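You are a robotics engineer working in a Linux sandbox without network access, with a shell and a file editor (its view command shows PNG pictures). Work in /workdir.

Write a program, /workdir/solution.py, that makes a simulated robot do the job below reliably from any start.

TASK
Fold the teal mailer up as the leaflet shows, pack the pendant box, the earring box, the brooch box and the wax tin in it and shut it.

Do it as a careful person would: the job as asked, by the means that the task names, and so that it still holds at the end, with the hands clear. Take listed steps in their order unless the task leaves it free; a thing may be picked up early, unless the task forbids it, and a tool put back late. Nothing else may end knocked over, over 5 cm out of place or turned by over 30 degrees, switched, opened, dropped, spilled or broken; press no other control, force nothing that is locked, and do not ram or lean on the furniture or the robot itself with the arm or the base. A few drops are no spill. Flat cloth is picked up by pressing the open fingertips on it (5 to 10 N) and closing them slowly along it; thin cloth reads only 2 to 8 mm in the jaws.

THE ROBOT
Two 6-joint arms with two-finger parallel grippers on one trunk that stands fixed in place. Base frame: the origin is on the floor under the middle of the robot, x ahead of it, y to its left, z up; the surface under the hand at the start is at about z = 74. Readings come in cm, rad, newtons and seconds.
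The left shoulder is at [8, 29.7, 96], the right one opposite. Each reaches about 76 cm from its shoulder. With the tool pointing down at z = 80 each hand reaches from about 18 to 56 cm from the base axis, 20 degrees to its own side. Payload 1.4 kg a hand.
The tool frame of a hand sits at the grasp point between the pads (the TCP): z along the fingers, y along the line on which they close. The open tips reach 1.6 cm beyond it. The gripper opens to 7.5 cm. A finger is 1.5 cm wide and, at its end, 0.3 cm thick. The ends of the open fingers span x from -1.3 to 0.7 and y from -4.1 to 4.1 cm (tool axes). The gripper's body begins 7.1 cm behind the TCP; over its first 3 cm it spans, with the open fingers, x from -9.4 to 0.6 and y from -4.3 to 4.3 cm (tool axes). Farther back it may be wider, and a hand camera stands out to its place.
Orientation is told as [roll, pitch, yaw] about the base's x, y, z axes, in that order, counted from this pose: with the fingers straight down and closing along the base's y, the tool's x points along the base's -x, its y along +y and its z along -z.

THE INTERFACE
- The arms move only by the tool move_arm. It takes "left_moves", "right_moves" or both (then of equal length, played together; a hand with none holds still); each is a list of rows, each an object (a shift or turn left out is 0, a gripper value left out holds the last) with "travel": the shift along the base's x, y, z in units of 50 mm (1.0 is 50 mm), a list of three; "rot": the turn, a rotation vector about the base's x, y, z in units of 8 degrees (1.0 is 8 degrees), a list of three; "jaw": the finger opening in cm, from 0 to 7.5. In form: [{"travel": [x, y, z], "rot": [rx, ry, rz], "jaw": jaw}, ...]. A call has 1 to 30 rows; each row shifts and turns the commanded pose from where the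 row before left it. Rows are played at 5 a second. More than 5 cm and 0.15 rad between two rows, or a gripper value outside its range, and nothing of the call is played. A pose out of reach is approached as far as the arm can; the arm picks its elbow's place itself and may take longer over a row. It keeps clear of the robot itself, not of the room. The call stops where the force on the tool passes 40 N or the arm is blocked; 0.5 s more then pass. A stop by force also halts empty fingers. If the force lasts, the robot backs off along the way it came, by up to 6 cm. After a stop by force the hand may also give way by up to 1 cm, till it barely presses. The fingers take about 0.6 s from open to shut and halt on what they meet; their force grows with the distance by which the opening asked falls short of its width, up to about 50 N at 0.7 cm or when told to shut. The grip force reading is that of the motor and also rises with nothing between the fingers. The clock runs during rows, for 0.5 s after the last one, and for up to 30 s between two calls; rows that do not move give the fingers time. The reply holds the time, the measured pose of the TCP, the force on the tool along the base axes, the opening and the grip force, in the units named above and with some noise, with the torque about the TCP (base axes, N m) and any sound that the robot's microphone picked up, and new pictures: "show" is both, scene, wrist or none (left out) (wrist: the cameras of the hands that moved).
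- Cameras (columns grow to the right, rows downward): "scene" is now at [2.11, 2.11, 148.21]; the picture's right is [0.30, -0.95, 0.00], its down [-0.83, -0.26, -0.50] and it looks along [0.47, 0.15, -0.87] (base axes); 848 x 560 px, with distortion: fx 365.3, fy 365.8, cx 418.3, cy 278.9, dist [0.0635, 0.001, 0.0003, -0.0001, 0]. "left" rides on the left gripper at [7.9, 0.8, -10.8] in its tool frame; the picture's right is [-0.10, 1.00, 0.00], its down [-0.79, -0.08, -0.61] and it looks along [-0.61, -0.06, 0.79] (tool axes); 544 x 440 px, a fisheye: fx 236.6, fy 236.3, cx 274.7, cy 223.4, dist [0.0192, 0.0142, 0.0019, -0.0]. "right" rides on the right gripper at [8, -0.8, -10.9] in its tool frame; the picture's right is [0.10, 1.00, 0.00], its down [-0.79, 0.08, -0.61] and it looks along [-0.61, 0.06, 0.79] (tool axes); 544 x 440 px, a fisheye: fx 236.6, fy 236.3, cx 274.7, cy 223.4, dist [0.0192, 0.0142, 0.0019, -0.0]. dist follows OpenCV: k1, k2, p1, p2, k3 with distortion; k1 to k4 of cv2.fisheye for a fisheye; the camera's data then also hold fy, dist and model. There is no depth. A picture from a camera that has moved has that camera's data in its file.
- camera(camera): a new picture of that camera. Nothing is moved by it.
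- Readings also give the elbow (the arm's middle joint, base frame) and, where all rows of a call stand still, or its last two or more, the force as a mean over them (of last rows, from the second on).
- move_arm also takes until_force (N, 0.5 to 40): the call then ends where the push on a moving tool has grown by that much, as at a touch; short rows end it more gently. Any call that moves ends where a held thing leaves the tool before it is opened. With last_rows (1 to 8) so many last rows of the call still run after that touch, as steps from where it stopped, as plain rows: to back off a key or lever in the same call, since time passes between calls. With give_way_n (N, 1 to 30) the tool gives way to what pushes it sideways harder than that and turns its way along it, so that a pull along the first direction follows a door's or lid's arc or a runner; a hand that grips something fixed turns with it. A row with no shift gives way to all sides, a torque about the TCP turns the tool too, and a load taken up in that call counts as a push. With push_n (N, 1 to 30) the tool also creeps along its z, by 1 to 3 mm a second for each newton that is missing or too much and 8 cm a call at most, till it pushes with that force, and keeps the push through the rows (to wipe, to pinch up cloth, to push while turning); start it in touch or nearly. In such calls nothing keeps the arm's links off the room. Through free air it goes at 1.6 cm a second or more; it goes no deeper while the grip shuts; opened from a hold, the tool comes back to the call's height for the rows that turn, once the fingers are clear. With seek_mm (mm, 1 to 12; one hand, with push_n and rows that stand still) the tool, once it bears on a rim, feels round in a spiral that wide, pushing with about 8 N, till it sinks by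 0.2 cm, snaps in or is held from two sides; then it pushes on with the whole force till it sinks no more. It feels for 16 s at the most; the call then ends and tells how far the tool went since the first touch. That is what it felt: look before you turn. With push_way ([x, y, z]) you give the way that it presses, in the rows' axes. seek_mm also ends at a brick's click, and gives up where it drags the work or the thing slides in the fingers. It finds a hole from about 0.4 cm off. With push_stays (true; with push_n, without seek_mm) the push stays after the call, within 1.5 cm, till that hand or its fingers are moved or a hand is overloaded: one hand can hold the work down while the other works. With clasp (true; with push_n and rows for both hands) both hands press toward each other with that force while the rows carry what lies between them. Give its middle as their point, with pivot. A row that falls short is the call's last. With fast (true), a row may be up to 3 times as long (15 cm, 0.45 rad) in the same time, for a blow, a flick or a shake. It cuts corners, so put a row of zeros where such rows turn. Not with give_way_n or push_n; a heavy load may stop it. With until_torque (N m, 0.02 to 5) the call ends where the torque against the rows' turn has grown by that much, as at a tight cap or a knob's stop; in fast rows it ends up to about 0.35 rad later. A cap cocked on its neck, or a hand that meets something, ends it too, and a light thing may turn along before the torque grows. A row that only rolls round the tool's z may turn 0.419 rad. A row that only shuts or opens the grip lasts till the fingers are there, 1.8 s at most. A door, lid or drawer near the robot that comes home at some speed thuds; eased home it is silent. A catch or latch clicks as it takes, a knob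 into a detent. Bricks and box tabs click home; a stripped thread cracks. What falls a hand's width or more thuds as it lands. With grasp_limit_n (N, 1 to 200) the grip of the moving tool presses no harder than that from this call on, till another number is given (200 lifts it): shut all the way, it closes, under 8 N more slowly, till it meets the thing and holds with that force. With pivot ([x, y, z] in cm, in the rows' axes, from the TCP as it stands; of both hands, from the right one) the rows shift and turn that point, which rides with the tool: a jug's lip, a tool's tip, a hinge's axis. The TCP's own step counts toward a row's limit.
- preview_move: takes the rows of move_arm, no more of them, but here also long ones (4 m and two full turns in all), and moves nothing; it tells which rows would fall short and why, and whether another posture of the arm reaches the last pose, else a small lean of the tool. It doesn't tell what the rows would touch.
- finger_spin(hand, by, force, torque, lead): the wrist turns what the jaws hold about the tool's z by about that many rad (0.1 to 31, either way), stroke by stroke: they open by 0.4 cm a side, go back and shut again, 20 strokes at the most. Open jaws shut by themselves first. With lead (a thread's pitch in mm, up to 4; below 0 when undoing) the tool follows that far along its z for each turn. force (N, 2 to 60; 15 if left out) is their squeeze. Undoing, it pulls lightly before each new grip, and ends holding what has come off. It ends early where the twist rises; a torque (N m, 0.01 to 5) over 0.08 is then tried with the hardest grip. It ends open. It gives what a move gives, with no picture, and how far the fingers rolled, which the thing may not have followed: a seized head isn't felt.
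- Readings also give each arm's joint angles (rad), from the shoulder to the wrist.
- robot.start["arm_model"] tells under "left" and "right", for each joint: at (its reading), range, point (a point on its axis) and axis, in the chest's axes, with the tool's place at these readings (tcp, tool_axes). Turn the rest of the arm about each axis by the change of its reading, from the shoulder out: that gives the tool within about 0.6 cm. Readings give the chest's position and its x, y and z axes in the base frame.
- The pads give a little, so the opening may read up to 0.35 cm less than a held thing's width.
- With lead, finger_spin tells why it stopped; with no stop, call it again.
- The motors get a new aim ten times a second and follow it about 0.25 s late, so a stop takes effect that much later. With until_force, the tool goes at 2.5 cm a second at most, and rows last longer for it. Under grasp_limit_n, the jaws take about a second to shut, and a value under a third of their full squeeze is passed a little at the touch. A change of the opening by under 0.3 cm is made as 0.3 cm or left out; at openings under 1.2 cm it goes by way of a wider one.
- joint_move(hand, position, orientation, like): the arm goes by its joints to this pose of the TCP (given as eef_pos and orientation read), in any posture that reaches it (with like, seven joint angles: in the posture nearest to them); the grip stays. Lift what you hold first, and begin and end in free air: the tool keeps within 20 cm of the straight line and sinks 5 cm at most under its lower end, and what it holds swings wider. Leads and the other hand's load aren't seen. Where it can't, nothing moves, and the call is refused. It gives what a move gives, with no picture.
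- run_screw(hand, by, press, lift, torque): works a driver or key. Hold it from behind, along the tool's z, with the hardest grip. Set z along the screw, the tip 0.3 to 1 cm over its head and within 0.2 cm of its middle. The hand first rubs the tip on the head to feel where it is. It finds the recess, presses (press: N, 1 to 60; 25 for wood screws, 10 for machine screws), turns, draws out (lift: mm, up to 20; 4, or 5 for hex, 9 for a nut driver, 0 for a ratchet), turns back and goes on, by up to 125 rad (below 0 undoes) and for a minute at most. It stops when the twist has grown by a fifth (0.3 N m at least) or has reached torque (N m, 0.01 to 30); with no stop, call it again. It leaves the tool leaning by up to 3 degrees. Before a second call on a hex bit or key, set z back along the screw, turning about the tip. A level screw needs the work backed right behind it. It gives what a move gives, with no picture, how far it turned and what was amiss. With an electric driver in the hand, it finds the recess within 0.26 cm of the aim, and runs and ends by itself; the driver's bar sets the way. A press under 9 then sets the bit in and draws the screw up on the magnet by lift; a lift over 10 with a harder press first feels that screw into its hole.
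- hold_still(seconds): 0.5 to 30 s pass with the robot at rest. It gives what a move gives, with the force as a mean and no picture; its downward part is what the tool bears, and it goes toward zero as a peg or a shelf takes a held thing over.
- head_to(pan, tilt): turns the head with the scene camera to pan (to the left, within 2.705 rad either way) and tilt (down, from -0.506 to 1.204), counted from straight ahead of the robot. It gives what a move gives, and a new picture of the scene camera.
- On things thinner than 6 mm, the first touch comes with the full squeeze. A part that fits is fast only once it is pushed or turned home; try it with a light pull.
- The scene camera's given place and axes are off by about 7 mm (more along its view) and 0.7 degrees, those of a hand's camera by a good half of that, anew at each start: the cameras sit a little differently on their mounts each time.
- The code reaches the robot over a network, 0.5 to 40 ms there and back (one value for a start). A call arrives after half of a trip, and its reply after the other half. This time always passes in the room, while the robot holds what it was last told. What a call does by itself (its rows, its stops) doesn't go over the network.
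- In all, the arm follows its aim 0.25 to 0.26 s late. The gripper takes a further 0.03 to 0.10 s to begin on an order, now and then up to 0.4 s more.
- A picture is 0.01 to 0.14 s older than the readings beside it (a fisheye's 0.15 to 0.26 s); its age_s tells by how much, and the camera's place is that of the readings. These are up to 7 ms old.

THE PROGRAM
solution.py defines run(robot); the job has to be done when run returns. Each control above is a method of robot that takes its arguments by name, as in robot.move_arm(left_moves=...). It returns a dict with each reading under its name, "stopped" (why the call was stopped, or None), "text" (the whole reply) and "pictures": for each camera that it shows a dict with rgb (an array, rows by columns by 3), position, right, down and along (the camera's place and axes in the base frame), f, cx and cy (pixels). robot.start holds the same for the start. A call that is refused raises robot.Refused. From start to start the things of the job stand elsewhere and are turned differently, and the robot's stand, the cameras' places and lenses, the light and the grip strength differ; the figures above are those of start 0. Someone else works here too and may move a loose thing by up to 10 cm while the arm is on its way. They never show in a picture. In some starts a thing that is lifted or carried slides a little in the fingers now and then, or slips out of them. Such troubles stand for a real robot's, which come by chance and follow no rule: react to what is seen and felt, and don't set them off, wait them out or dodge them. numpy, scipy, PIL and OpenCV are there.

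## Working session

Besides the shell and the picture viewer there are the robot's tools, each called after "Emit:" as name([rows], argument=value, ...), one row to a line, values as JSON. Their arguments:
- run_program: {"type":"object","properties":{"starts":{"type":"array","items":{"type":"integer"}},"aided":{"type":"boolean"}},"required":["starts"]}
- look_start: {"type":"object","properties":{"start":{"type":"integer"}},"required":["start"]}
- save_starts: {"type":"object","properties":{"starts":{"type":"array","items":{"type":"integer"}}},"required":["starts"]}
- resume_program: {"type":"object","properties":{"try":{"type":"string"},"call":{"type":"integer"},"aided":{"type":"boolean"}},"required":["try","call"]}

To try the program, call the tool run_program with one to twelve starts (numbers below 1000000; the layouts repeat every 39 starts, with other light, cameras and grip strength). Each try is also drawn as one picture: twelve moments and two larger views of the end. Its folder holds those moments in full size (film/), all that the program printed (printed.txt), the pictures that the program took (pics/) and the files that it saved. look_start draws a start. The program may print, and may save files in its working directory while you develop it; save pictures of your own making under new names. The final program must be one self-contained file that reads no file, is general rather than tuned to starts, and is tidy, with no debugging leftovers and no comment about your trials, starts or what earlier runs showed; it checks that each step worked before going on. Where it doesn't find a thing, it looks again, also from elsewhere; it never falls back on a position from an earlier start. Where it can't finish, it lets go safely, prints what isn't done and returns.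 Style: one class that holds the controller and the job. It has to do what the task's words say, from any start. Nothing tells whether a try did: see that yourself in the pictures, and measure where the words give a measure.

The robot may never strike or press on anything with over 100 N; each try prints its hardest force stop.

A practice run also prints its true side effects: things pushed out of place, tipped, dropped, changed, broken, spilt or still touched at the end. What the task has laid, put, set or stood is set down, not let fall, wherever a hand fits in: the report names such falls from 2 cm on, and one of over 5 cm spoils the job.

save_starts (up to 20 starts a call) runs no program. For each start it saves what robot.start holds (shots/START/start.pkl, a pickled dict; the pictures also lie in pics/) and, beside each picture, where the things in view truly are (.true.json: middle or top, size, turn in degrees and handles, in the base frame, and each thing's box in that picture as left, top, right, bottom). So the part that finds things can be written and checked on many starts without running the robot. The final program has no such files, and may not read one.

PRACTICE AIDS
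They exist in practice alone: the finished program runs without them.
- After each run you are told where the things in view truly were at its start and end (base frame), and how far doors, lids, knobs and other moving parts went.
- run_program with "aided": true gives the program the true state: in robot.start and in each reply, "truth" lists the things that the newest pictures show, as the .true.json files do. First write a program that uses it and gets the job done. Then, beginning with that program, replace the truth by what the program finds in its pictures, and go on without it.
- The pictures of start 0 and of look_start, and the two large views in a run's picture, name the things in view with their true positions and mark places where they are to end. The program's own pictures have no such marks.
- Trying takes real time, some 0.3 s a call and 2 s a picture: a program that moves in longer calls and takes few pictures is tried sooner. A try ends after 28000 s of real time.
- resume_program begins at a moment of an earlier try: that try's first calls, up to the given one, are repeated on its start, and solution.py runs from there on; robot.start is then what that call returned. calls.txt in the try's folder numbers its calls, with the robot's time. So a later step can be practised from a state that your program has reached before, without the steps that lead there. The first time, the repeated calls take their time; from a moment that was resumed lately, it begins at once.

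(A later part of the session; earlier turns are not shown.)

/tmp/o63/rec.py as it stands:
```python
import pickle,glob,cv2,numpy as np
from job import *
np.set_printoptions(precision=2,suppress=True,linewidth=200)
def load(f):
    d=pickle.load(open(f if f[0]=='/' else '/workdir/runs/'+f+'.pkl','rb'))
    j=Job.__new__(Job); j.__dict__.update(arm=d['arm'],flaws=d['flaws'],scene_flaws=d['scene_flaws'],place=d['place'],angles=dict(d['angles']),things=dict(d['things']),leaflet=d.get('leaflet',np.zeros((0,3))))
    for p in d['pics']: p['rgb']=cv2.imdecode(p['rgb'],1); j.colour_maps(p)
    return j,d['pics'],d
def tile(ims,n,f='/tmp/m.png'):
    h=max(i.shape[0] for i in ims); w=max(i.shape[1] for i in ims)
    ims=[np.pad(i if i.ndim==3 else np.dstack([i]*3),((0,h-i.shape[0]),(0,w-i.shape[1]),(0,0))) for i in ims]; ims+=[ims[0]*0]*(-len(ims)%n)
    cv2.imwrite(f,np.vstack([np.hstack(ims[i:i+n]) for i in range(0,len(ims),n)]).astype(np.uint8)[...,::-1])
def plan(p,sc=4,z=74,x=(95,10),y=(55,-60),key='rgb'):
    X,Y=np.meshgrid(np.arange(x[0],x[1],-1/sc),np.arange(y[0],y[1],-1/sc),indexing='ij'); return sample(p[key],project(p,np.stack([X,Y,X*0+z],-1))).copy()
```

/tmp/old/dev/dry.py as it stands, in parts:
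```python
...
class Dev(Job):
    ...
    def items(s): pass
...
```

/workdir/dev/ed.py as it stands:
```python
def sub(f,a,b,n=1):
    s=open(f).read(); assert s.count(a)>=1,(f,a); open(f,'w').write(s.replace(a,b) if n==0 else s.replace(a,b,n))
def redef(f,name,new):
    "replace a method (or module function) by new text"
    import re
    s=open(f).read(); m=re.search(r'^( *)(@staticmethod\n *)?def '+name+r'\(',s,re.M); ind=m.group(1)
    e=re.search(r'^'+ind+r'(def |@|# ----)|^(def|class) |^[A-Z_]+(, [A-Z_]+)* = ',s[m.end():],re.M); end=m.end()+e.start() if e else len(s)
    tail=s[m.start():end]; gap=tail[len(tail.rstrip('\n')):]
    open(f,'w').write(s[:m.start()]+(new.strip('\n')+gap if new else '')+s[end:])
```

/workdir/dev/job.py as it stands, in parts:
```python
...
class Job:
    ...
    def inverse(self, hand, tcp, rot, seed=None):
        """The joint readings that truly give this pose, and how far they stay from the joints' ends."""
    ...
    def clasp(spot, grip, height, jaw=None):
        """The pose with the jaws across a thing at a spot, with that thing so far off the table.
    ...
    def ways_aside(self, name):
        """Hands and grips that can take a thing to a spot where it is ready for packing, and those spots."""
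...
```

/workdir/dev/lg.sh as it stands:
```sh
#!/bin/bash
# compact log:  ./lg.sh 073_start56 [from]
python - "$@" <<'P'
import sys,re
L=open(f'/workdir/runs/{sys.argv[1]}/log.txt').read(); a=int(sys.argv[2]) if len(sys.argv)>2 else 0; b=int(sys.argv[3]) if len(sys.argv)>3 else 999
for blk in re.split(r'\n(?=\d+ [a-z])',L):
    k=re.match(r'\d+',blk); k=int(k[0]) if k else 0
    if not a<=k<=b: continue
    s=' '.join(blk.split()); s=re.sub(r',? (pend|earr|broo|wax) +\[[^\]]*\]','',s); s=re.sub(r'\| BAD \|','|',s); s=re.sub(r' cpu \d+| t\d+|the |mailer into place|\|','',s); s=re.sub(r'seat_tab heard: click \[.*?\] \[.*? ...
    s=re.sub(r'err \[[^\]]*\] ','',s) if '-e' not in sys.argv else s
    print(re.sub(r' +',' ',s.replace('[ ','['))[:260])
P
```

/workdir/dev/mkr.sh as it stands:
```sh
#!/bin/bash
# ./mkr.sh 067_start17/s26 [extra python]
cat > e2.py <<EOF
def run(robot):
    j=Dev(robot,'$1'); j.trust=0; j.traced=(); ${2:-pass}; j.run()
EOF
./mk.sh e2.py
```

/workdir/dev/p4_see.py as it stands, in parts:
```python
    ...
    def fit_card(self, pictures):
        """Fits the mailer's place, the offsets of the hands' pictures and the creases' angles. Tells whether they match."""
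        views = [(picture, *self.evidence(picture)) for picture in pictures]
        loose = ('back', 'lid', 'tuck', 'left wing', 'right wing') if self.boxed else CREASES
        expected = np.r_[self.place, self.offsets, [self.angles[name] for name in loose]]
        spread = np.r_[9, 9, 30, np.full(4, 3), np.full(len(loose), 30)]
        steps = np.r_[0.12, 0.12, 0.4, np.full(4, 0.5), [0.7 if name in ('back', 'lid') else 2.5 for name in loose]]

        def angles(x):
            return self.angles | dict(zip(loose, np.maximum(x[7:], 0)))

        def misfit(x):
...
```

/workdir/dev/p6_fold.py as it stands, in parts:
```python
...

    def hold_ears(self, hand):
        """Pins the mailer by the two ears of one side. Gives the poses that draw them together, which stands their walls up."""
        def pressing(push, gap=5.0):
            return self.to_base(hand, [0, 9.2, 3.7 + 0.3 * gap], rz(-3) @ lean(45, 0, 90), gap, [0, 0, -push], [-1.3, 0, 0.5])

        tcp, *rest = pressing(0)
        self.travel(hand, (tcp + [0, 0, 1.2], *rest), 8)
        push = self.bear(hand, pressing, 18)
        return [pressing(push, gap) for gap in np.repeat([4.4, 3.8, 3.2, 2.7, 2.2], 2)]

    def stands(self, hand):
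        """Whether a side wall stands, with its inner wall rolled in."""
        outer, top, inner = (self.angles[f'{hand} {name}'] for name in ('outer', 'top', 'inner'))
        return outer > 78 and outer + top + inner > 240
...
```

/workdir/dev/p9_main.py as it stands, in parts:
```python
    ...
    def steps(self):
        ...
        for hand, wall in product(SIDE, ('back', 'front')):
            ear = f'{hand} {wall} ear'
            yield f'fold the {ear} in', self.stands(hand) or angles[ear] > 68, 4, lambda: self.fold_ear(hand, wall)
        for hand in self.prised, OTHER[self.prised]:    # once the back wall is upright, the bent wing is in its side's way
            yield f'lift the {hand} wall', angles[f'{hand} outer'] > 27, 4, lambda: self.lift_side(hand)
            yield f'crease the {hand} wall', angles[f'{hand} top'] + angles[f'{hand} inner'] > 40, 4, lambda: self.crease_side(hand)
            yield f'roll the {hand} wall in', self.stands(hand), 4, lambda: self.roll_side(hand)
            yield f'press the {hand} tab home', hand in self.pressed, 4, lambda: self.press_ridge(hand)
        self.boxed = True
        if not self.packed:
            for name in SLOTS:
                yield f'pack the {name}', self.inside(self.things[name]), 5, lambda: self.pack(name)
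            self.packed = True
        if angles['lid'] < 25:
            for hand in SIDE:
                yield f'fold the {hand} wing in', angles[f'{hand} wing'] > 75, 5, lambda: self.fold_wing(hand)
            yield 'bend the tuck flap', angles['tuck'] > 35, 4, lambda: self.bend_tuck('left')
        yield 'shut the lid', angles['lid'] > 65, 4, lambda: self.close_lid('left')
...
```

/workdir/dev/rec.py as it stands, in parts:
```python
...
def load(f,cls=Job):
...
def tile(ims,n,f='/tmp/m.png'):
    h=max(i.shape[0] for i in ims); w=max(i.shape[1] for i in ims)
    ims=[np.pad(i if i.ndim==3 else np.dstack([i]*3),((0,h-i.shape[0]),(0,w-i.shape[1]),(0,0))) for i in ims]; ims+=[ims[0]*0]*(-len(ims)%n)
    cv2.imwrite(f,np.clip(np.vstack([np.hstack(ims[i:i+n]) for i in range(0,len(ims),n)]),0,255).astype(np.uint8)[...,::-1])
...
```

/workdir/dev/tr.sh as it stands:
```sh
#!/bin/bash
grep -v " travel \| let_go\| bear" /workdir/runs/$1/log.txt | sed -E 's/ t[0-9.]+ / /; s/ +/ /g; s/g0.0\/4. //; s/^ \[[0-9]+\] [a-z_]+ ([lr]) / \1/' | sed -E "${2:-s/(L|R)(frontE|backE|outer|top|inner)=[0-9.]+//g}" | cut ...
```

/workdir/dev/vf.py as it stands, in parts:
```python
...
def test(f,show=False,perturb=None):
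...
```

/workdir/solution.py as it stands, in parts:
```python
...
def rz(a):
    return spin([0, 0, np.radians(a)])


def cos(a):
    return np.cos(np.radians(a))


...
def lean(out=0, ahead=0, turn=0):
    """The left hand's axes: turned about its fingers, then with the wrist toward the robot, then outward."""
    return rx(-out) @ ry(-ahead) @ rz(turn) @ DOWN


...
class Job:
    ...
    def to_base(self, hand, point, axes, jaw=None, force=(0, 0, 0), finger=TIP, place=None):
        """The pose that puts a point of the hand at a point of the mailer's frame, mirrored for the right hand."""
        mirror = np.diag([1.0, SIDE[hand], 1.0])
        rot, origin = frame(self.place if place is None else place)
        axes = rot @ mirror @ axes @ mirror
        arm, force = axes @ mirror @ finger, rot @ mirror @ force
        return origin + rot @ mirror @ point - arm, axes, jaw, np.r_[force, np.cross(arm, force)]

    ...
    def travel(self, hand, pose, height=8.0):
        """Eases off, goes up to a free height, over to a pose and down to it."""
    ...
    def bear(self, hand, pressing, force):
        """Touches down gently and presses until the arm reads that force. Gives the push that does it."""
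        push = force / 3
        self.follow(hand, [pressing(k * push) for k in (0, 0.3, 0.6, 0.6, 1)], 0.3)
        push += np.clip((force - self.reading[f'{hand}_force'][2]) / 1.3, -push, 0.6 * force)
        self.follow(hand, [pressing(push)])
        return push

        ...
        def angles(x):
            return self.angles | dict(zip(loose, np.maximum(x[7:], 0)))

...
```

Emit:
resume_program(try="085_start78", call=298, aided=true)

```text
start 78: the program ran to its end; ended at 818 s after 98 calls; force stops 2, the hardest at 43 N; side effects: none; picture: runs/088_start78/film.png
truly, at the start (base frame, cm): teal mailer middle [36.8, 8.3, 74.1], turned -95.0 degrees; pendant box middle [53.7, 33.1, 74.9], turned 94.0 degrees; teal mailer inside top [37.2, 8.2, 74.3], turned -95.0 degrees; earring box middle [40.8, -16.1, 74.9], turned -132.0 degrees; brooch box middle [50.2, -15.8, 74.9], turned 177.0 degrees; wax tin middle [46.0, 35.4, 74.8], turned 90.0 degrees; teal mailer left inner wall middle [38.2, 25.6, 74.1], turned to -0.0 degrees (shut 90.0, open 0.0); teal mailer left wall top middle [38.0, 22.7, 74.1], turned to -0.0 degrees (shut 90.0, open 0.0); teal mailer left outer wall middle [37.8, 19.7, 74.1], turned to -0.0 degrees (shut 90.0, open 0.0); teal mailer left front ear middle [30.1, 19.6, 74.1], turned to -0.0 degrees (shut 90.0, open 0.0); teal mailer right front ear middle [28.3, -1.8, 74.1], turned to -0.0 degrees (shut 90.0, open 0.0); teal mailer right wall top middle [35.7, -6.2, 74.1], turned to -0.0 degrees (shut 90.0, open 0.0); teal mailer right inner wall middle [35.4, -9.0, 74.1], turned to -0.0 degrees (shut 90.0, open 0.0); teal mailer right outer wall middle [35.9, -3.2, 74.1], turned to -0.0 degrees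 (shut 90.0, open 0.0); teal mailer left back ear middle [45.3, 18.3, 74.1], turned to 0.0 degrees (shut 90.0, open 0.0); teal mailer front wall middle [29.1, 8.9, 74.1], turned to 0.0 degrees (shut 90.0, open 0.0)
truly, at the end (base frame, cm): teal mailer middle [40.5, 0.9, 74.1], turned -83.0 degrees; pendant box middle [53.7, 33.1, 74.9], turned 94.0 degrees; teal mailer inside top [40.9, 0.9, 74.3], turned -83.0 degrees; earring box middle [47.7, -30.6, 74.9], turned -91.0 degrees; brooch box middle [37.8, -30.9, 74.9], turned 89.0 degrees; wax tin middle [46.0, 35.4, 74.8], turned 90.0 degrees; teal mailer left wall top middle [39.0, 13.6, 78.0], turned to 52.9 degrees (shut 90.0, open 0.0); teal mailer left inner wall middle [39.2, 11.2, 79.3], turned to 63.6 degrees (shut 90.0, open 0.0); teal mailer left front ear middle [35.3, 9.6, 77.2], turned to 69.7 degrees (shut 90.0, open 0.0); teal mailer right inner wall middle [42.5, -16.4, 74.3], turned to 1.0 degrees (shut 90.0, open 0.0); teal mailer left outer wall middle [39.2, 11.7, 75.9], turned to 40.9 degrees (shut 90.0, open 0.0); teal mailer left lid wing middle [47.7, 11.4, 84.0], turned to 7.9 degrees (shut 90.0, open 0.0); teal mailer right front ear middle [37.5, -8.7, 77.3], turned to 72.5 degrees (shut 90.0, open 0.0); teal mailer right wall top middle [42.2, -13.5, 74.2], turned to 1.0 degrees (shut 90.0, open 0.0); teal mailer left back ear middle [43.5, 10.3, 77.3], turned to 77.1 degrees (shut 90.0, open 0.0); teal mailer right outer wall middle [41.8, -10.5, 74.2], turned to 0.4 degrees (shut 90.0, open 0.0)
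truly, parts that move: teal mailer left inner wall turns from 90 (shut) to 0 (open) degrees: -0 at the start, -0 to 119.7 on the way, 63.6 at the end; teal mailer left wall top turns from 90 (shut) to 0 (open) degrees: -0 at the start, -0.1 to 95.2 on the way, 52.9 at the end; teal mailer left outer wall turns from 90 (shut) to 0 (open) degrees: -0 at the start, -0 to 90.8 on the way, 40.9 at the end; teal mailer left front ear turns from 90 (shut) to 0 (open) degrees: -0 at the start, -0.5 to 139.2 on the way, 69.7 at the end; teal mailer right front ear turns from 90 (shut) to 0 (open) degrees: -0 at the start, -0.5 to 132 on the way, 72.5 at the end; teal mailer right wall top turns from 90 (shut) to 0 (open) degrees: -0 at the start, -0 to 1.1 on the way, 1 at the end; teal mailer right inner wall turns from 90 (shut) to 0 (open) degrees: -0 at the start, -0.1 to 1 on the way, 1 at the end; teal mailer right outer wall turns from 90 (shut) to 0 (open) degrees: -0 at the start, -0 to 10.2 on the way, 0.4 at the end
Not done: draw the mailer into place, and all that follows it (stop here).
```

```bash
cd /workdir/dev; sed -E 's/ t[0-9.]+ / /; s/ +/ /g' ../runs/088_start78/log.txt | cut -c1-170
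```

```text
20 roll the left wall in
 [300] travel r [-0.3 7.6 6.3] g4.9/0 F[-4. -0. 1.] front=63.3 back=73.8 lid=4.5 RfrontE=76.3 RbackE=78.4 41.5 0.9 -2.0
 [302] bear r [0. 7.6 5.3] g4.9/0 F[ 3. -2. 8.] front=67.8
 [304] bear r [-0.1 7.7 5.1] g4.9/0 F[ 2. -1. 16.] 
 [306] travel l [-0.2 14. 5.1] g7.5/0 F[-1. -0. 2.] LfrontE=80.7 LbackE=77.2 Louter=33.7 Ltop=54.6
 [308] roll_side l [-0.3 11.2 4.8] g7.5/0 F[-1. 1. 1.] 
 [310] roll_side l [-0.3 7.4 7.7] g7.5/0 F[-2. 3. 0.] LfrontE=90.3 LbackE=88.8 Louter=88.0 Ltop=52.8 Lwing=17.4
 [312] roll_side l [-0.2 7.9 7. ] g5.5/0 F[0. 2. 1.] RfrontE=77.9 Router=1.8 Ltop=48.6
 [314] roll_side l [-0.1 6.9 6.1] g5.2/0 F[ 2. 1. -1.] LfrontE=94.2 LbackE=92.0 Ltop=61.9 Linner=12.1
 [316] roll_side r [-0.4 7.6 4.3] g2.2/0 F[-3. -1. 17.] LfrontE=92.4 LbackE=89.4 Ltop=68.3 Linner=4.0 Lwing=-0.9
 [318] roll_side l [-0.3 7. 1. ] g3.9/1 F[-0. 0. 3.] LfrontE=94.3 RbackE=80.3 Louter=90.4 Ltop=63.8 Linner=83.2
 [320] roll_side l [-0.3 8.4 0.9] g0.9/32 F[0. 1. 1.] LfrontE=89.9 RbackE=81.9 Ltop=61.6 Linner=118.0
 [322] seat_tab l [-0.3 8.2 1.2] g1.4/2 F[-0. 0. -1.] Ltop=55.8
 [324] seat_tab l [-0.7 8.3 4.1] g1.5/6 F[ 1. -1. -4.] RbackE=84.5 Router=10.0 41.1 1.0 0.0
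 [326] seat_tab l [-0.7 8.3 4.1] g1.4/13 F[ 3. -3. -4.] 
 [328] let_go r [-0.2 7.2 5. ] g3.0/0 F[-1. 0. 3.] RfrontE=72.4 RbackE=78.4 Router=7.7 Ltop=58.6 41.2 1.8 1.0
 [330] travel r [-13.3 35.2 19. ] g0.0/38 F[2. 0. 1.] front=79.8 back=88.9 Linner=119.7 Lwing=7.8 41.2 0.7 -2.0
 [332] seat_tab l [-2. 9.1 3.2] g0.9/14 F[-1. 1. 0.] 39.6 1.3 -2.0
 [334] seat_tab l [-2.7 9.4 2.6] g0.9/14 F[-0. 0. 0.] 38.9 1.7 -2.0
 [336] seat_tab l [-3.2 9.6 2.2] g0.9/14 F[ 1. -1. 0.] Ltop=60.2 38.4 1.8 -2.0
 [338] seat_tab l [-3.5 9.5 1.9] g0.9/14 F[0. 0. 1.] 
 [340] seat_tab l [-3.8 9.5 1.6] g0.9/15 F[-1. 1. 3.] Ltop=61.9 Linner=117.7 38.1 1.8 -1.0
 [342] seat_tab l [-0.3 8.4 4. ] g1.4/1 F[ 0. -0. -1.] back=83.4 Ltop=64.7 Linner=108.6 41.3 1.0 -2.0
 [344] seat_tab l [-0.4 8.3 3.5] g1.4/1 F[-0. 1. 1.] 
 [346] seat_tab l [-0.4 8.3 3.4] g0.9/30 F[ 0. -0. -1.] Linner=114.0 41.3 0.6 -2.0
 [348] seat_tab l [-1.9 9.1 2.2] g0.9/31 F[0. 0. 0.] 39.7 1.4 -2.0
 [350] seat_tab l [-2.2 9. 2. ] g0.9/31 F[ 1. -0. 1.] Ltop=66.5
 [352] seat_tab l [-2.4 9.1 1.6] g0.9/31 F[-0. -0. 4.] 
 [354] seat_tab l [-2.5 9. 1.5] g0.9/31 F[-1. 2. 8.] 
 [356] seat_tab l [-2.7 9.1 1.3] g0.9/31 F[-1. -1. 8.] 
 [358] seat_tab l [-0.5 8.3 2.9] g1.4/1 F[ 0. -0. -1.] Linner=107.3 41.1 0.9 -2.0
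 [360] seat_tab l [-0.3 8.3 2.6] g1.4/0 F[-0. -1. 0.] 
 [362] seat_tab l [-0.3 8.3 2.5] g0.9/30 F[ 0. -1. -0.] Ltop=69.0 Linner=111.0 41.3 0.5 -1.0
 [364] seat_tab l [-0.7 8.4 2.1] g0.9/30 F[-2. 0. 10.] 
 [366] seat_tab l [-0.9 8.4 1.8] g0.9/30 F[-2. -0. 9.] front=81.4
 [368] seat_tab l [-1.2 8.4 1.3] g0.9/31 F[-4. 0. 10.] 41.0 0.6 -2.0
 [370] seat_tab l [-1.4 8.5 1.1] g0.9/30 F[ 2. -1. 13.] 
 [372] seat_tab l [-1.5 8.5 1. ] g0.9/30 F[-1. -2. 19.] 
 [374] seat_tab l [-0.4 8.3 2. ] g1.4/1 F[ 0. 0. -0.] Linner=105.9 41.6 0.8 -2.0
 [376] let_go l [-0.3 8.2 2.1] g7.5/0 F[ 1. 0. -0.] front=71.8 back=80.7 LfrontE=80.8 LbackE=81.4 Louter=58.5 Ltop=48.4 Linner=64.6
 [378] travel l [-14.4 32.8 19.4] g0.0/35 F[ 1. 0. -1.] Louter=51.9 Router=0.7
 [382] P[42. 0.6 -1.6] err [ 0.3 0.1 -0. ] | front=68? back=82? RfrontE=72 LbackE=39? Louter=52 Ltop=48 Linner=65 Lwing=8 | BAD Ltop 42/48, Linner 73/65 | fit 0.027 cpu 1
21 fold the left back ear in #1
 [396] P[40.8 0.7 7.2] err [ 0.2 0. -0. ] | back=70? LfrontE=70 LbackE=77 Louter=41 Ltop=53 | fit 0.028 cpu 10
```

```bash
cd /workdir/runs; grep -l "roll_side" */log.txt | tail -8; for r in $(grep -l " roll_side [lr] " */log.txt | tail -4 | head -3); do echo $r; grep -B3 -A3 " roll_side [lr] " $r | head -22 | sed -E 's/ t[0-9.]+ / /; s/ +/ /g' | cut -c1-150; done
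```

```text
074_start49/log.txt
088_start78/log.txt
074_start49/log.txt
 [347] bear r [-0.3 7.6 5.2] g5.0/0 F[-1. -1. 6.] back=75.1
 [349] bear r [-0.4 7.7 4.9] g4.9/0 F[-0. -2. 15.] 
 [351] travel l [-0.5 14.5 5.1] g7.5/0 F[-2. -0. 2.] LfrontE=78.3 LbackE=77.8 Louter=34.4 Ltop=50.8
 [353] roll_side l [-0.6 11.4 4.9] g7.5/0 F[-1. 1. 2.] 
 [355] roll_side l [-0.5 7.8 7.9] g7.5/1 F[-1. 2. -0.] LfrontE=87.0 LbackE=87.2 Louter=82.9
 [357] roll_side l [-0.6 8.2 7. ] g5.5/0 F[-0. 1. 2.] Louter=84.6
 [359] roll_side l [-0.5 7.1 6.2] g5.2/0 F[-0. 1. 0.] Louter=86.5 Ltop=65.5 Linner=4.5
 [361] roll_side r [-0.5 7.9 4. ] g2.0/0 F[ 1. -2. 16.] LfrontE=89.2 LbackE=89.2 RbackE=74.8
 [363] roll_side l [-0.9 7.1 0.9] g4.0/1 F[1. 0. 3.] Louter=90.0 Ltop=98.5 Linner=47.0
 [365] roll_side l [-0.8 8.6 1. ] g0.9/33 F[-2. 2. -0.] Ltop=72.0 Linner=108.2
 [367] seat_tab l [-0.7 8.6 4.3] g1.4/0 F[ 1. 0. -1.] Ltop=70.4 Linner=106.2
 [369] seat_tab l [-0.7 8.6 4.4] g0.9/8 F[-0. 2. 0.] RfrontE=75.2 Linner=108.4
 [371] let_go r [-0.2 7.4 4.9] g3.0/0 F[-1. 0. -2.] RfrontE=77.1 RbackE=77.5
088_start78/log.txt
 [302] bear r [0. 7.6 5.3] g4.9/0 F[ 3. -2. 8.] front=67.8
 [304] bear r [-0.1 7.7 5.1] g4.9/0 F[ 2. -1. 16.] 
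 [306] travel l [-0.2 14. 5.1] g7.5/0 F[-1. -0. 2.] LfrontE=80.7 LbackE=77.2 Louter=33.7 Ltop=54.6
 [308] roll_side l [-0.3 11.2 4.8] g7.5/0 F[-1. 1. 1.] 
 [310] roll_side l [-0.3 7.4 7.7] g7.5/0 F[-2. 3. 0.] LfrontE=90.3 LbackE=88.8 Louter=88.0 Ltop=52.8 Lwing=17.4
 [312] roll_side l [-0.2 7.9 7. ] g5.5/0 F[0. 2. 1.] RfrontE=77.9 Router=1.8 Ltop=48.6
 [314] roll_side l [-0.1 6.9 6.1] g5.2/0 F[ 2. 1. -1.] LfrontE=94.2 LbackE=92.0 Ltop=61.9 Linner=12.1
 [316] roll_side r [-0.4 7.6 4.3] g2.2/0 F[-3. -1. 17.] LfrontE=92.4 LbackE=89.4 Ltop=68.3 Linner=4.0 Lwing=-0.9
 [318] roll_side l [-0.3 7. 1. ] g3.9/1 F[-0. 0. 3.] LfrontE=94.3 RbackE=80.3 Louter=90.4 Ltop=63.8 Linner=83.2
 [320] roll_side l [-0.3 8.4 0.9] g0.9/32 F[0. 1. 1.] LfrontE=89.9 RbackE=81.9 Ltop=61.6 Linner=118.0
 [322] seat_tab l [-0.3 8.2 1.2] g1.4/2 F[-0. 0. -1.] Ltop=55.8
 [324] seat_tab l [-0.7 8.3 4.1] g1.5/6 F[ 1. -1. -4.] RbackE=84.5 Router=10.0 41.1 1.0 0.0
 [326] seat_tab l [-0.7 8.3 4.1] g1.4/13 F[ 3. -3. -4.] 
```

```bash
cd /workdir/dev; cat > /tmp/e.py <<'EOF'
from ed import *
redef('p6_fold.py','hold_ears','''    def hold_ears(self, hand):
        """Pins the mailer by the two ears of one side. Gives the poses that draw them together, which stands their walls up."""
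        def pressing(push, way=1.0):
            point = [way * (back - front) / 2, 9.2, 4.35 + 0.85 * way]
            return self.to_base(hand, point, rz(-3) @ lean(45, 0, 90), 2.2 + way * (2.8 + front + back),
                                [0, 0, -push], [-1.3, 0, 0.5])

        front, back = (np.clip(5 * cos(self.angles[wall]) - 1.2, 0, 1.1) for wall in ('front', 'back'))
        tcp, *rest = pressing(0)
        self.travel(hand, (tcp + [0, 0, 1.2], *rest), 8)
        push = self.bear(hand, pressing, 18)
        return [pressing(push, way) for way in np.repeat([0.8, 0.6, 0.4, 0.2, 0], 2)]
''')
EOF
PYTHONPATH=. python /tmp/e.py; ./mkr.sh 085_start78/s19 "j.traced=('roll',); j.stop_at=20"; grep -n "def hold_ears" -A16 ../solution.py; python -c "
import pickle; print(pickle.load(open('/workdir/runs/085_start78/s19.pkl','rb'))['angles'])"
```

```text
1122:    def hold_ears(self, hand):
1123-        """Pins the mailer by the two ears of one side. Gives the poses that draw them together, which stands their walls up."""
1124-        def pressing(push, way=1.0):
1125-            point = [way * (back - front) / 2, 9.2, 4.35 + 0.85 * way]
1126-            return self.to_base(hand, point, rz(-3) @ lean(45, 0, 90), 2.2 + way * (2.8 + front + back),
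1127-                                [0, 0, -push], [-1.3, 0, 0.5])
1128-
1129-        front, back = (np.clip(5 * cos(self.angles[wall]) - 1.2, 0, 1.1) for wall in ('front', 'back'))
1130-        tcp, *rest = pressing(0)
1131-        self.travel(hand, (tcp + [0, 0, 1.2], *rest), 8)
1132-        push = self.bear(hand, pressing, 18)
1133-        return [pressing(push, way) for way in np.repeat([0.8, 0.6, 0.4, 0.2, 0], 2)]
1134-
1135-    def stands(self, hand):
1136-        """Whether a side wall stands, with its inner wall rolled in."""
1137-        outer, top, inner = (self.angles[f'{hand} {name}'] for name in ('outer', 'top', 'inner'))
1138-        return outer > 78 and outer + top + inner > 240
{'front': np.float64(62.59009235056087), 'back': np.float64(75.17432200700586), 'lid': np.float64(1.9895253434069768), 'tuck': np.float64(1.5502585626712486), 'left front ear': np.float64(78.82794897413024), 'right front ear': np.float64(77.16323984343217), 'left back ear': np.float64(75.81656239737484), 'right back ear': np.float64(78.48598227606226), 'left outer': np.float64(38.6162685570694), 'right outer': np.float64(0.0052785272852569065), 'left top': np.float64(45.68432191419133), 'right top': np.float64(0.0), 'left inner': np.float64(11.11353433763828), 'right inner': np.float64(0.46502234918382807), 'left wing': np.float64(15.002196367613243), 'right wing': np.float64(0.02509146032390852)}
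```

Emit:
resume_program(try="085_start78", call=298, aided=true)

```text
start 78: the program ran to its end; ended at 762 s after 78 calls; force stops 0; side effects: none; picture: runs/089_start78/film.png
truly, at the start (base frame, cm): teal mailer middle [36.8, 8.3, 74.1], turned -95.0 degrees; pendant box middle [53.7, 33.1, 74.9], turned 94.0 degrees; teal mailer inside top [37.2, 8.2, 74.3], turned -95.0 degrees; earring box middle [40.8, -16.1, 74.9], turned -132.0 degrees; brooch box middle [50.2, -15.8, 74.9], turned 177.0 degrees; wax tin middle [46.0, 35.4, 74.8], turned 90.0 degrees; teal mailer left inner wall middle [38.2, 25.6, 74.1], turned to -0.0 degrees (shut 90.0, open 0.0); teal mailer left wall top middle [38.0, 22.7, 74.1], turned to -0.0 degrees (shut 90.0, open 0.0); teal mailer left outer wall middle [37.8, 19.7, 74.1], turned to -0.0 degrees (shut 90.0, open 0.0); teal mailer left front ear middle [30.1, 19.6, 74.1], turned to -0.0 degrees (shut 90.0, open 0.0); teal mailer right front ear middle [28.3, -1.8, 74.1], turned to -0.0 degrees (shut 90.0, open 0.0); teal mailer right wall top middle [35.7, -6.2, 74.1], turned to -0.0 degrees (shut 90.0, open 0.0); teal mailer right inner wall middle [35.4, -9.0, 74.1], turned to -0.0 degrees (shut 90.0, open 0.0); teal mailer right outer wall middle [35.9, -3.2, 74.1], turned to -0.0 degrees (shut 90.0, open 0.0); teal mailer left back ear middle [45.3, 18.3, 74.1], turned to 0.0 degrees (shut 90.0, open 0.0); teal mailer front wall middle [29.1, 8.9, 74.1], turned to 0.0 degrees (shut 90.0, open 0.0)
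truly, at the end (base frame, cm): teal mailer middle [41.1, -0.3, 74.1], turned -92.0 degrees; pendant box middle [53.7, 33.1, 74.9], turned 94.0 degrees; teal mailer inside top [41.5, -0.3, 74.3], turned -92.0 degrees; earring box middle [47.7, -30.6, 74.9], turned -91.0 degrees; brooch box middle [37.8, -30.9, 74.9], turned 89.0 degrees; wax tin middle [46.0, 35.4, 74.8], turned 90.0 degrees; teal mailer right inner wall middle [40.5, -17.7, 74.3], turned to 1.0 degrees (shut 90.0, open 0.0); teal mailer right wall top middle [40.6, -14.8, 74.2], turned to 0.9 degrees (shut 90.0, open 0.0); teal mailer right lid wing middle [45.8, -10.1, 84.5], turned to 0.0 degrees (shut 90.0, open 0.0); teal mailer right front ear middle [37.7, -9.4, 76.7], turned to 71.5 degrees (shut 90.0, open 0.0); teal mailer left lid wing middle [46.3, 9.1, 84.5], turned to 7.1 degrees (shut 90.0, open 0.0); teal mailer left wall top middle [41.4, 8.2, 79.5], turned to 81.6 degrees (shut 90.0, open 0.0); teal mailer right outer wall middle [40.7, -11.8, 74.2], turned to 0.4 degrees (shut 90.0, open 0.0); teal mailer left outer wall middle [41.5, 8.6, 76.8], turned to 89.5 degrees (shut 90.0, open 0.0); teal mailer left inner wall middle [41.4, 7.8, 77.0], turned to 97.5 degrees (shut 90.0, open 0.0); teal mailer right back ear middle [43.9, -9.3, 76.7], turned to 78.1 degrees (shut 90.0, open 0.0)
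truly, parts that move: teal mailer left inner wall turns from 90 (shut) to 0 (open) degrees: -0 at the start, -0 to 111.3 on the way, 97.5 at the end; teal mailer left wall top turns from 90 (shut) to 0 (open) degrees: -0 at the start, -0 to 82.2 on the way, 81.6 at the end; teal mailer left outer wall turns from 90 (shut) to 0 (open) degrees: -0 at the start, -0 to 90.4 on the way, 89.5 at the end; teal mailer left front ear turns from 90 (shut) to 0 (open) degrees: -0 at the start, -0 to 93.7 on the way, 89.4 at the end; teal mailer right front ear turns from 90 (shut) to 0 (open) degrees: -0 at the start, -0 to 80.4 on the way, 71.5 at the end; teal mailer right wall top turns from 90 (shut) to 0 (open) degrees: -0 at the start, -0 to 0.9 on the way, 0.9 at the end; teal mailer right inner wall turns from 90 (shut) to 0 (open) degrees: -0 at the start, -0 to 1 on the way, 1 at the end; teal mailer right outer wall turns from 90 (shut) to 0 (open) degrees: -0 at the start, -0 to 9.8 on the way, 0.4 at the end
Not done: press the left tab home, and all that follows it (stop here).
```

```bash
cd /workdir/dev; sed -E 's/ t[0-9.]+ / /; s/ +/ /g' ../runs/089_start78/log.txt | cut -c1-150 | head -30
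```

```text
20 roll the left wall in
 [300] travel r [-0.8 7.6 6.3] g6.2/0 F[0. 0. 1.] front=63.3 back=73.8 lid=4.5 RfrontE=76.3 RbackE=78.4 41.5 0.9 -2.0
 [302] bear r [-0.4 7.5 5.5] g6.2/0 F[ 3. -1. 7.] front=68.1 RfrontE=79.7
 [304] bear r [-0.5 7.6 5.1] g6.1/0 F[ 3. -1. 16.] front=69.7
 [306] travel l [-0.2 14. 5.1] g7.5/0 F[1. 0. 2.] LfrontE=80.7 LbackE=77.2 Louter=33.3 Ltop=54.7
 [308] roll_side l [-0.3 11.1 4.8] g7.5/0 F[-0. 1. 0.] 
 [310] roll_side l [-0.3 7.4 7.7] g7.5/1 F[-0. 4. 1.] LfrontE=89.9 LbackE=88.9 Louter=87.9 Ltop=52.8 Lwing=17.4
 [312] roll_side l [-0.2 7.8 6.9] g5.5/1 F[-1. 1. 1.] LfrontE=92.4 LbackE=91.6 RbackE=80.1 Ltop=48.6
 [314] roll_side l [-0.1 7. 6.1] g5.2/0 F[-0. 2. 0.] Ltop=61.4 Linner=12.1
 [316] roll_side r [-0.5 7.5 4.3] g2.2/0 F[-2. -1. 18.] LfrontE=89.1 RfrontE=76.5 LbackE=89.4 RbackE=82.1 Ltop=68.2 Linner=3.7 Lwing=-1.6
 [318] roll_side l [-0.4 7. 0.9] g3.9/1 F[ 0. -0. 2.] LfrontE=90.8 Ltop=73.0 Linner=74.2
 [320] roll_side l [-0.4 8.4 0.9] g0.9/33 F[ 1. 0. -1.] Louter=89.9 Ltop=69.6 Linner=110.4
 [322] seat_tab l [-0.4 8.3 1.1] g1.4/1 F[ 1. -0. -1.] Ltop=67.2 Linner=107.4
 [324] seat_tab l [-0.6 8.4 4.1] g1.5/6 F[-0. -1. -4.] Router=9.8 41.2 1.1 -1.0
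 [326] seat_tab l [-0.7 8.4 4.1] g1.4/12 F[ 0. -2. -4.] 
 [328] let_go r [-0.2 7.1 4.9] g3.0/0 F[-0. 0. 1.] RfrontE=72.0 RbackE=78.9 Router=7.7 41.3 1.8 0.0
 [330] travel r [-13.4 35.1 19. ] g0.0/35 F[ 0. 0. -0.] front=81.2 back=88.5 Linner=111.3 Lwing=7.0 41.3 1.0 -1.0
 [332] seat_tab l [-2. 9.1 3.2] g0.9/11 F[ 1. -0. 0.] 39.9 1.5 -2.0
 [334] seat_tab l [-2.7 9.4 2.6] g0.9/11 F[ 0. 0. -1.] Ltop=68.8 39.1 1.8 -2.0
 [336] seat_tab l [-3. 9.4 2.3] g0.9/11 F[0. 1. 0.] 38.8 1.8 -2.0
 [338] seat_tab l [-3.4 9.5 1.9] g0.9/11 F[ 1. -1. 2.] Ltop=70.4 Linner=109.7 38.5 1.8 -1.0
 [340] seat_tab l [-3.7 9.5 1.7] g0.9/12 F[-1. 0. 2.] 
 [342] seat_tab l [-0.4 8.4 4. ] g1.3/6 F[ 0. -0. -0.] back=86.3 Linner=104.0 41.5 1.0 -2.0
 [344] seat_tab l [-0.4 8.3 3.5] g1.3/5 F[ 0. 0. -0.] 
 [346] seat_tab l [-0.4 8.3 3.5] g1.2/14 F[-0. -0. 1.] 
 [348] seat_tab l [-1.8 9. 2.3] g0.9/14 F[-1. 1. 0.] back=84.2 Linner=109.8 40.1 1.3 -1.0
 [350] seat_tab l [-2.2 8.9 2. ] g0.9/14 F[0. 1. 0.] 39.8 1.3 -1.0
 [352] seat_tab l [-2.4 9.1 1.7] g0.9/15 F[-1. -0. 4.] 39.5 1.3 -1.0
 [354] seat_tab l [-2.7 9. 1.4] g0.9/15 F[ 1. -0. 4.] 
 [356] seat_tab l [-2.9 9.2 1.2] g0.9/15 F[1. 0. 7.] 
```

```bash
cd /workdir/dev; ./lg.sh 085_start74 1 6; ./lg.sh 085_start74 30; ./lg.sh 085_start100 1 16; cat > /tmp/g.py <<'EOF'
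import sys,pickle
from rec import *
for f,name in (('085_start91/pick03','brooch box'),('085_start91/pick04','brooch box'),('076_start73/pick03','wax tin'),('076_start73/pick04','wax tin')):
    try: j,p,d=load(f)
    except Exception as e: print(f,e); continue
    name=d['name']
    m=next(j.ways_aside(name)); print(f,name,m[1],np.round(m[2],1),m[3],'got',d['got'],'true',d['true'],j.table)
    pose=j.clasp(d['got'],m[2],0); print('  q',j.inverse(m[1],*pose[:2]), j.flaws[m[1]][:6])
EOF
PYTHONPATH=. python /tmp/g.py
```

```text
1 lay things ready wrist pendant box was [49.7 28.6 17.5] got [48.8 28.4 16.4] true [49.3 28.5 17.8] [70] P[35. 3.6 -18. ] fit 0.010
2 lay things ready #1 wrist earring box was [34.5 -21.6 130.9] got [34.2 -21.8 21.4] true [34.5 -21.5 -48.2] [78] set_aside stopped in row 9 (right hand): held thing left tool; commanded pose is now measured one [0.0, -0.2, 0.3] [-0.4, -0.1, 0.6] TROUBLE a mov
3 lay things ready #2 wrist brooch box was [47.3 -22.2 137.9] got [47.4 -22. 135.7] true [47.3 -22.1 138.8] [92] pick stopped in row 4 (right hand): held thing left tool; commanded pose is now measured one [-1.3, 0.6, 0.1] [-0.3, 0.3, 0.3] TROUBLE a move was c
4 lay things ready #3 wrist brooch box was [47.4 -22.2 133.9] got [47.2 -22.3 135.8] true [47.3 -22.1 135.8] [114] P[35. 3.6 -18.1] fit 0.009
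5 lay things ready #4 wrist wax tin was [51.9 20.7 26.5] got [51.9 20.8 158.9] true [51.6 20.6 21.8] [122] set_aside stopped in row 9 (left hand): held thing left tool; commanded pose is now measured one [-1.0, -0.3, 0.0] [0.7, -0.4, 0.0] TROUBLE a move was cu
6 push [136] P[34.3 -0.5 -5.7] fit 0.008
30 fold right wing in [512] P[41.6 -0.6 2.5] Rwing=85 fit 0.037
31 bend tuck flap [528] P[41.6 -0.6 2.1] tuck=46 fit 0.035
32 shut lid [558] P[41.4 -0.5 3.1] back=37? lid=76? tuck=79 BAD tuck 1/79, Lwing 48/85, Rwing 55/85 fit 0.144
33 raise back wall #1 [573] P[42.8 -2. -19.4] back=90 lid=4 tuck=63 BAD back 76/90, lid 26/4, tuck 53/63, Lwing 77/85, Rwing 76/85 fit 0.071
34 shut lid #1 TROUBLE right hand cannot reach [38. -7. 81.] close_lid:1428 > press_ridge:1235 > travel:510 [577] P[42.8 -2. -19.6] fit 0.044
35 draw #1 [586] P[41.9 2. -0.6] tuck=72 fit 0.037
36 draw #2 [595] P[42. 0.2 -0.1] fit 0.035
37 shut lid #2 [625] P[41.3 0.3 1. ] lid=91 tuck=88 Lwing=89 Rwing=89 fit 0.056
1 lay things ready wrist wax tin was [45.4 13.4 -106.5] got [45.3 13.6 24.1] true [45.4 13.2 -95.7] [70] P[29.6 -8.2 -28.2] fit 0.006
2 lay things ready #1 wrist pendant box was [59. 13.4 101. ] got [58.7 13.5 102. ] true [58.9 13.1 -77.7] [85] P[29.6 -8.2 -28.2] fit 0.006
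3 lay things ready #2 wrist earring box was [29.9 -30.1 74.1] got [29.9 -30. 74.4] true [29.8 -30. -105.7] [100] P[29.6 -8.2 -28.1] fit 0.006
4 lay things ready #3 wrist brooch box was [45.9 -34. -19.3] got [45.9 -34. -19.7] true [45.6 -34. 160.3] [115] P[29.6 -8.2 -28.2] fit 0.007
5 push [123] P[32.5 -1.6 -12.5] fit 0.007
6 push #1 [130] P[34.7 -0.5 2.3] fit 0.008
7 prise up a wing [144] P[34.8 -0.4 2.3] Lwing=14? fit 0.008
8 lift lid [158] P[34.7 -0.4 2.7] back=40? Lwing=17? fit 0.015
9 raise back wall [173] P[34.6 -0.4 2.9] back=78? fit 0.016
10 push #2 [180] P[40.7 0.8 1.5] back=74? lid=3? Rwing=3? fit 0.021
11 raise front wall [198] P[42.2 1. -10.6] front=37 back=69? Rwing=0 fit 0.023
12 push #3 [205] P[42.1 -0.5 -7.6] fit 0.024
13 push #4 [212] P[41.5 -0.7 -3.3] fit 0.024
14 raise front wall #1 [227] P[42. -0.8 -6.3] front=79? fit 0.027
15 draw [236] P[42.1 0.1 -0. ] fit 0.028
16 fold left back ear in [250] P[42.2 0.1 0.1] LbackE=79? fit 0.030Traceback (most recent call last):
  File "/tmp/g.py", line 2, in <module>
    from rec import *
  File "/workdir/dev/rec.py", line 1, in <module>
    import pickle,glob,cv2,numpy as np
ModuleNotFoundError: No module named 'cv2'
```

```bash
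cd /workdir/dev; PYTHONPATH=.:$PYTHONPATH python /tmp/g.py; cat > /tmp/h.py <<'EOF'
from rec import *
j,p,d=load('085_start74/rec32')
print({k:round(v) for k,v in d['angles'].items()}); print(d['true_angles']); print({k:round(v) for k,v in d['got'][1].items()})
for k in('lid','tuck','back','left wing','right wing'): print(k,d['T'][k])
tile([cv2.resize(p[0]['rgb'][120:400,280:600],None,fx=1.6,fy=1.57),p[1]['rgb'],p[2]['rgb']],3)
EOF
PYTHONPATH=.:$PYTHONPATH python /tmp/h.py; cat vf.py
```

```text
085_start91/pick03 brooch box right [270  30   0] [ 32. -43.  90.] got [ 62.39 -41.45  92.68] true [ 62.07 -41.09 -87.66] (np.float64(23.5), np.float64(-59.0), np.float64(59.5))
  q (array([-0.23,  1.13,  1.03,  0.54,  1.42, -0.15]), np.float64(0.9327076976876916)) [ 0.17 -0.54  0.75 -3.3   0.8  -4.82]
085_start91/pick04 brooch box right [260  44   0] [ 32. -43.  55.] got [ 65.42 -49.75  95.18] true [ 64.97 -49.39 -85.66] (np.float64(23.5), np.float64(-59.0), np.float64(59.5))
  q (array([-0.36,  1.16,  1.08,  0.21,  1.37, -0.12]), np.float64(0.9038834746382869)) [ 0.17 -0.54  0.75 -3.3   0.8  -4.82]
076_start73/pick03 wax tin left [-77.5  20.    0. ] [38.   31.   77.49] got [45.81 11.84 29.12] true [ 45.97  11.72 162.12] (np.float64(33.0), np.float64(-60.0), np.float64(59.5))
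  q (array([ 0.42,  0.74,  1.7 ,  0.39,  1.43, -0.42]), np.float64(1.142410626936446)) [-0.11  0.15  0.47 -1.14  0.14  0.96]
076_start73/pick04 wax tin left [-0.2 20.   0. ] [38.   31.    0.19] got [ 49.58  16.69 -36.05] true [ 49.67  16.52 155.12] (np.float64(33.0), np.float64(-60.0), np.float64(59.5))
  q (array([ 0.29,  0.8 ,  1.6 ,  0.43,  1.45, -0.34]), np.float64(1.1058986457201627)) [-0.11  0.15  0.47 -1.14  0.14  0.96]
{'front': 88, 'back': 90, 'lid': 92, 'tuck': 90, 'left front ear': 90, 'right front ear': 88, 'left back ear': 87, 'right back ear': 89, 'left outer': 90, 'right outer': 90, 'left top': 91, 'right top': 97, 'left inner': 94, 'right inner': 88, 'left wing': 86, 'right wing': 85}
{'front': 89.5, 'tuck': 78.6, 'left outer': 89.5, 'right outer': 89.5, 'left top': 90.2, 'right top': 93.7, 'left inner': 89.1, 'right inner': 85.5, 'left wing': 85.3, 'right wing': 84.9}
{'front': 88, 'back': 37, 'lid': 76, 'tuck': 1, 'left front ear': 90, 'right front ear': 88, 'left back ear': 87, 'right back ear': 89, 'left outer': 90, 'right outer': 90, 'left top': 91, 'right top': 97, 'left inner': 94, 'right inner': 88, 'left wing': 48, 'right wing': 55}
lid {'name': 'teal mailer lid', 'centre': [46.2, 0.0, 84.4], 'moves': 'turns', 'axis': [0.05, -1.0, 0.0], 'pivot': [46.3, 0.0, 79.4], 'now': 0.7, 'shut_open': [90.0, 0.0]}
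tuck {'name': 'teal mailer tuck flap', 'centre': [44.0, -0.2, 89.9], 'handles': [[42.5, -0.2, 90.2]], 'moves': 'turns', 'axis': [0.05, -1.0, 0.0], 'pivot': [46.2, 0.0, 89.4], 'now': 78.6, 'shut_open': [90.0, 0.0]}
back {'name': 'teal mailer back wall', 'centre': [46.2, 0.0, 76.8], 'moves': 'turns', 'axis': [0.05, -1.0, 0.0], 'pivot': [46.2, -0.1, 74.1], 'now': 89.4, 'shut_open': [90.0, 0.0]}
left wing {'name': 'teal mailer left lid wing', 'centre': [43.9, 7.7, 84.5], 'handles': [[42.2, 7.7, 85.6]], 'moves': 'turns', 'axis': [0.0, 0.0, 1.0], 'pivot': [45.8, 7.6, 84.3], 'now': 85.3, 'shut_open': [90.0, 0.0]}
right wing {'name': 'teal mailer right lid wing', 'centre': [44.8, -8.0, 84.5], 'handles': [[43.1, -8.2, 85.6]], 'moves': 'turns', 'axis': [0.0, 0.0, -1.0], 'pivot': [46.7, -7.7, 84.3], 'now': 84.9, 'shut_open': [90.0, 0.0]}
import sys,time
from rec import *
import job
short=lambda k:k.replace('left ','L').replace('right ','R').replace(' ear','E')
def overlay(j,pics,sc=2):
    out=[]
    for p in pics:
        part,teal,tr=j.evidence(p)
        d=draw_card(p,part,*lay_out(j.angles,j.place),{'scene':0,'left':j.offsets[:2],'right':j.offsets[2:]}[p['camera']])
        im=np.clip(p['balanced'][part]*1.2,0,255).copy()
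        e=(d-teal)*tr
        df=np.dstack([128+127*np.clip(e,0,1)-128*np.clip(-e,0,1),128-128*np.abs(e),128+127*np.clip(-e,0,1)-128*np.clip(e,0,1)])*np.where(tr,1,.5)[...,None]
        out+=[cv2.resize(x.astype(np.float32),None,fx=sc,fy=sc,interpolation=cv2.INTER_LINEAR) for x in(im,df)]
    return out
def test(f,show=False,perturb=None):
    j,pics,d=load(f)
    if perturb: perturb(j)
    t=time.process_time(); ok=j.fit_card(pics); t=time.process_time()-t
    tr=d['true_angles']; tp=d['true_place']
    bad=[f'{short(k)} {j.angles[k]:.0f}/{tr[k]:.0f}' for k in tr if abs(tr[k]-j.angles[k])>4]
    oth=[f'{short(k)} {j.angles[k]:.0f}?{d["angles"][k]:.0f}' for k in CREASES if k not in tr and abs(d['angles'][k]-j.angles[k])>4]
    print(f[:3],f[-8:],'ok' if ok else 'FAIL',f'{j.misfit:.3f} {t:.0f}s',wrap(j.place-tp).round(1) if tp is not None else '',j.offsets.round(1),', '.join(bad),'|',', '.join(oth),flush=True)
    if show: return overlay(j,pics)
if __name__=='__main__':
    ims=[]
    for f in sys.argv[1:]: ims+=test(f,True)
    tile(ims[0::2]+ims[1::2],3)
```

View /tmp/m.png

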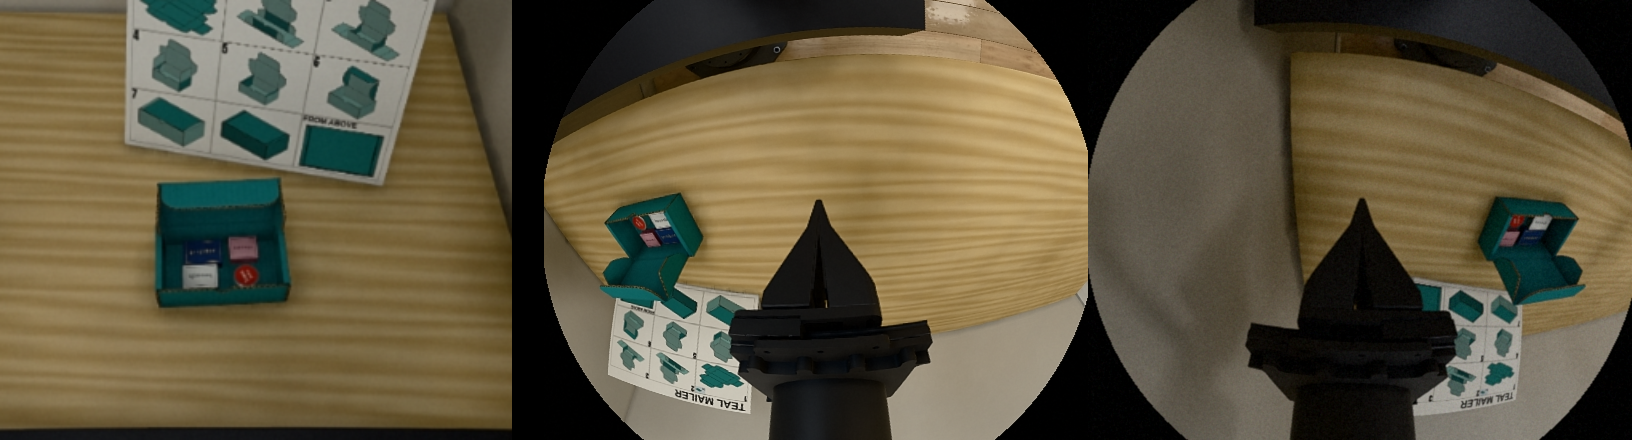

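```bash
cd /workdir/dev; cat > /tmp/e.py <<'EOF'
from ed import *
sub('p4_see.py',"loose = ('back', 'lid', 'tuck', 'left wing', 'right wing') if self.boxed","loose = ('lid', 'tuck', 'left wing', 'right wing') if self.boxed")
sub('p9_main.py',"        self.boxed = True\n","        self.boxed, angles['front'], angles['back'] = True, 90, 90\n")
EOF
PYTHONPATH=. python /tmp/e.py; ./mkr.sh 085_start74/s31 "j.traced=('shut',); j.stop_at=32"; cat > /tmp/h.py <<'EOF'
from vf import *
import sys
def pert(j): j.angles.update(front=90,back=90)
for f in sys.argv[1:]: test(f,False,pert)
EOF
PYTHONPATH=.:$PYTHONPATH python /tmp/h.py 085_start74/rec{29,30,31,32,33,34,35,37} 086_start78/rec{28,29,30,31} 076_start47/rec3[1-4]; ls ../runs/085_start100/rec* | tail -2
```

```text
085 74/rec29 ok 0.035 2s [ 0.4  0.  -0.1] [-0.  -3.   0.3 -1.9] Linner 94/89 | 
085 74/rec30 ok 0.038 2s [ 0.4  0.  -0.6] [-1.1 -2.9  0.2 -2. ] Linner 94/89 | 
085 74/rec31 ok 0.035 2s [ 0.3  0.  -0.2] [-0.3 -2.7  0.2 -1.8] Linner 94/89 | 
085 74/rec32 ok 0.033 4s [ 0.2  0.  -0.2] [-0.5 -3.   0.3 -2.2] Linner 94/89 | lid 0?92
085 74/rec33 FAIL 0.211 6s [  2.9  -1.1 -24. ] [-1.4 -4.7  1.7 -3.8] lid 76/4, tuck 1/63, Linner 94/89, Lwing 48/85, Rwing 55/85 | 
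085 74/rec34 ok 0.040 4s [ 0.2  0.  -0.3] [-0.2 -3.1  1.  -2.3] Linner 94/89 | 
085 74/rec35 ok 0.037 3s [0.2 0.  0.1] [-0.4 -3.   0.6 -2.3] Linner 94/89 | 
085 74/rec37 ok 0.062 3s [ 0.2 -0.  -0.1] [-0.  -2.7  0.6 -2.4] Linner 94/89 | 
086 78/rec28 ok 0.043 4s [0.2 0.1 0.1] [-1.4 -2.8 -0.  -2.7] Linner 93/88, Rinner 91/86 | lid 8?2
086 78/rec29 ok 0.041 2s [ 0.2  0.1 -0.3] [-1.  -2.7 -0.3 -2.6] Rinner 91/86 | 
086 78/rec30 ok 0.042 2s [ 0.3  0.1 -0.1] [-0.5 -2.6 -0.7 -2.5] Rinner 91/86 | 
086 78/rec31 ok 0.065 4s [ 0.1  0.1 -0. ] [-0.2 -2.6 -0.5 -2.5] lid 96/91 | 
../runs/085_start100/rec36.pkl
../runs/085_start100/rec37.pklTraceback (most recent call last):
  File "/tmp/h.py", line 4, in <module>
    for f in sys.argv[1:]: test(f,False,pert)
                           ~~~~^^^^^^^^^^^^^^
  File "/workdir/dev/vf.py", line 16, in test
    j,pics,d=load(f)
             ~~~~^^^
  File "/workdir/dev/rec.py", line 5, in load
    d=pickle.load(open(f if f[0]=='/' else '/workdir/runs/'+f+'.pkl','rb'))
                  ~~~~^^^^^^^^^^^^^^^^^^^^^^^^^^^^^^^^^^^^^^^^^^^^^^^^^^^^
FileNotFoundError: [Errno 2] No such file or directory: '/workdir/runs/076_start47/rec3[1-4].pkl'
```

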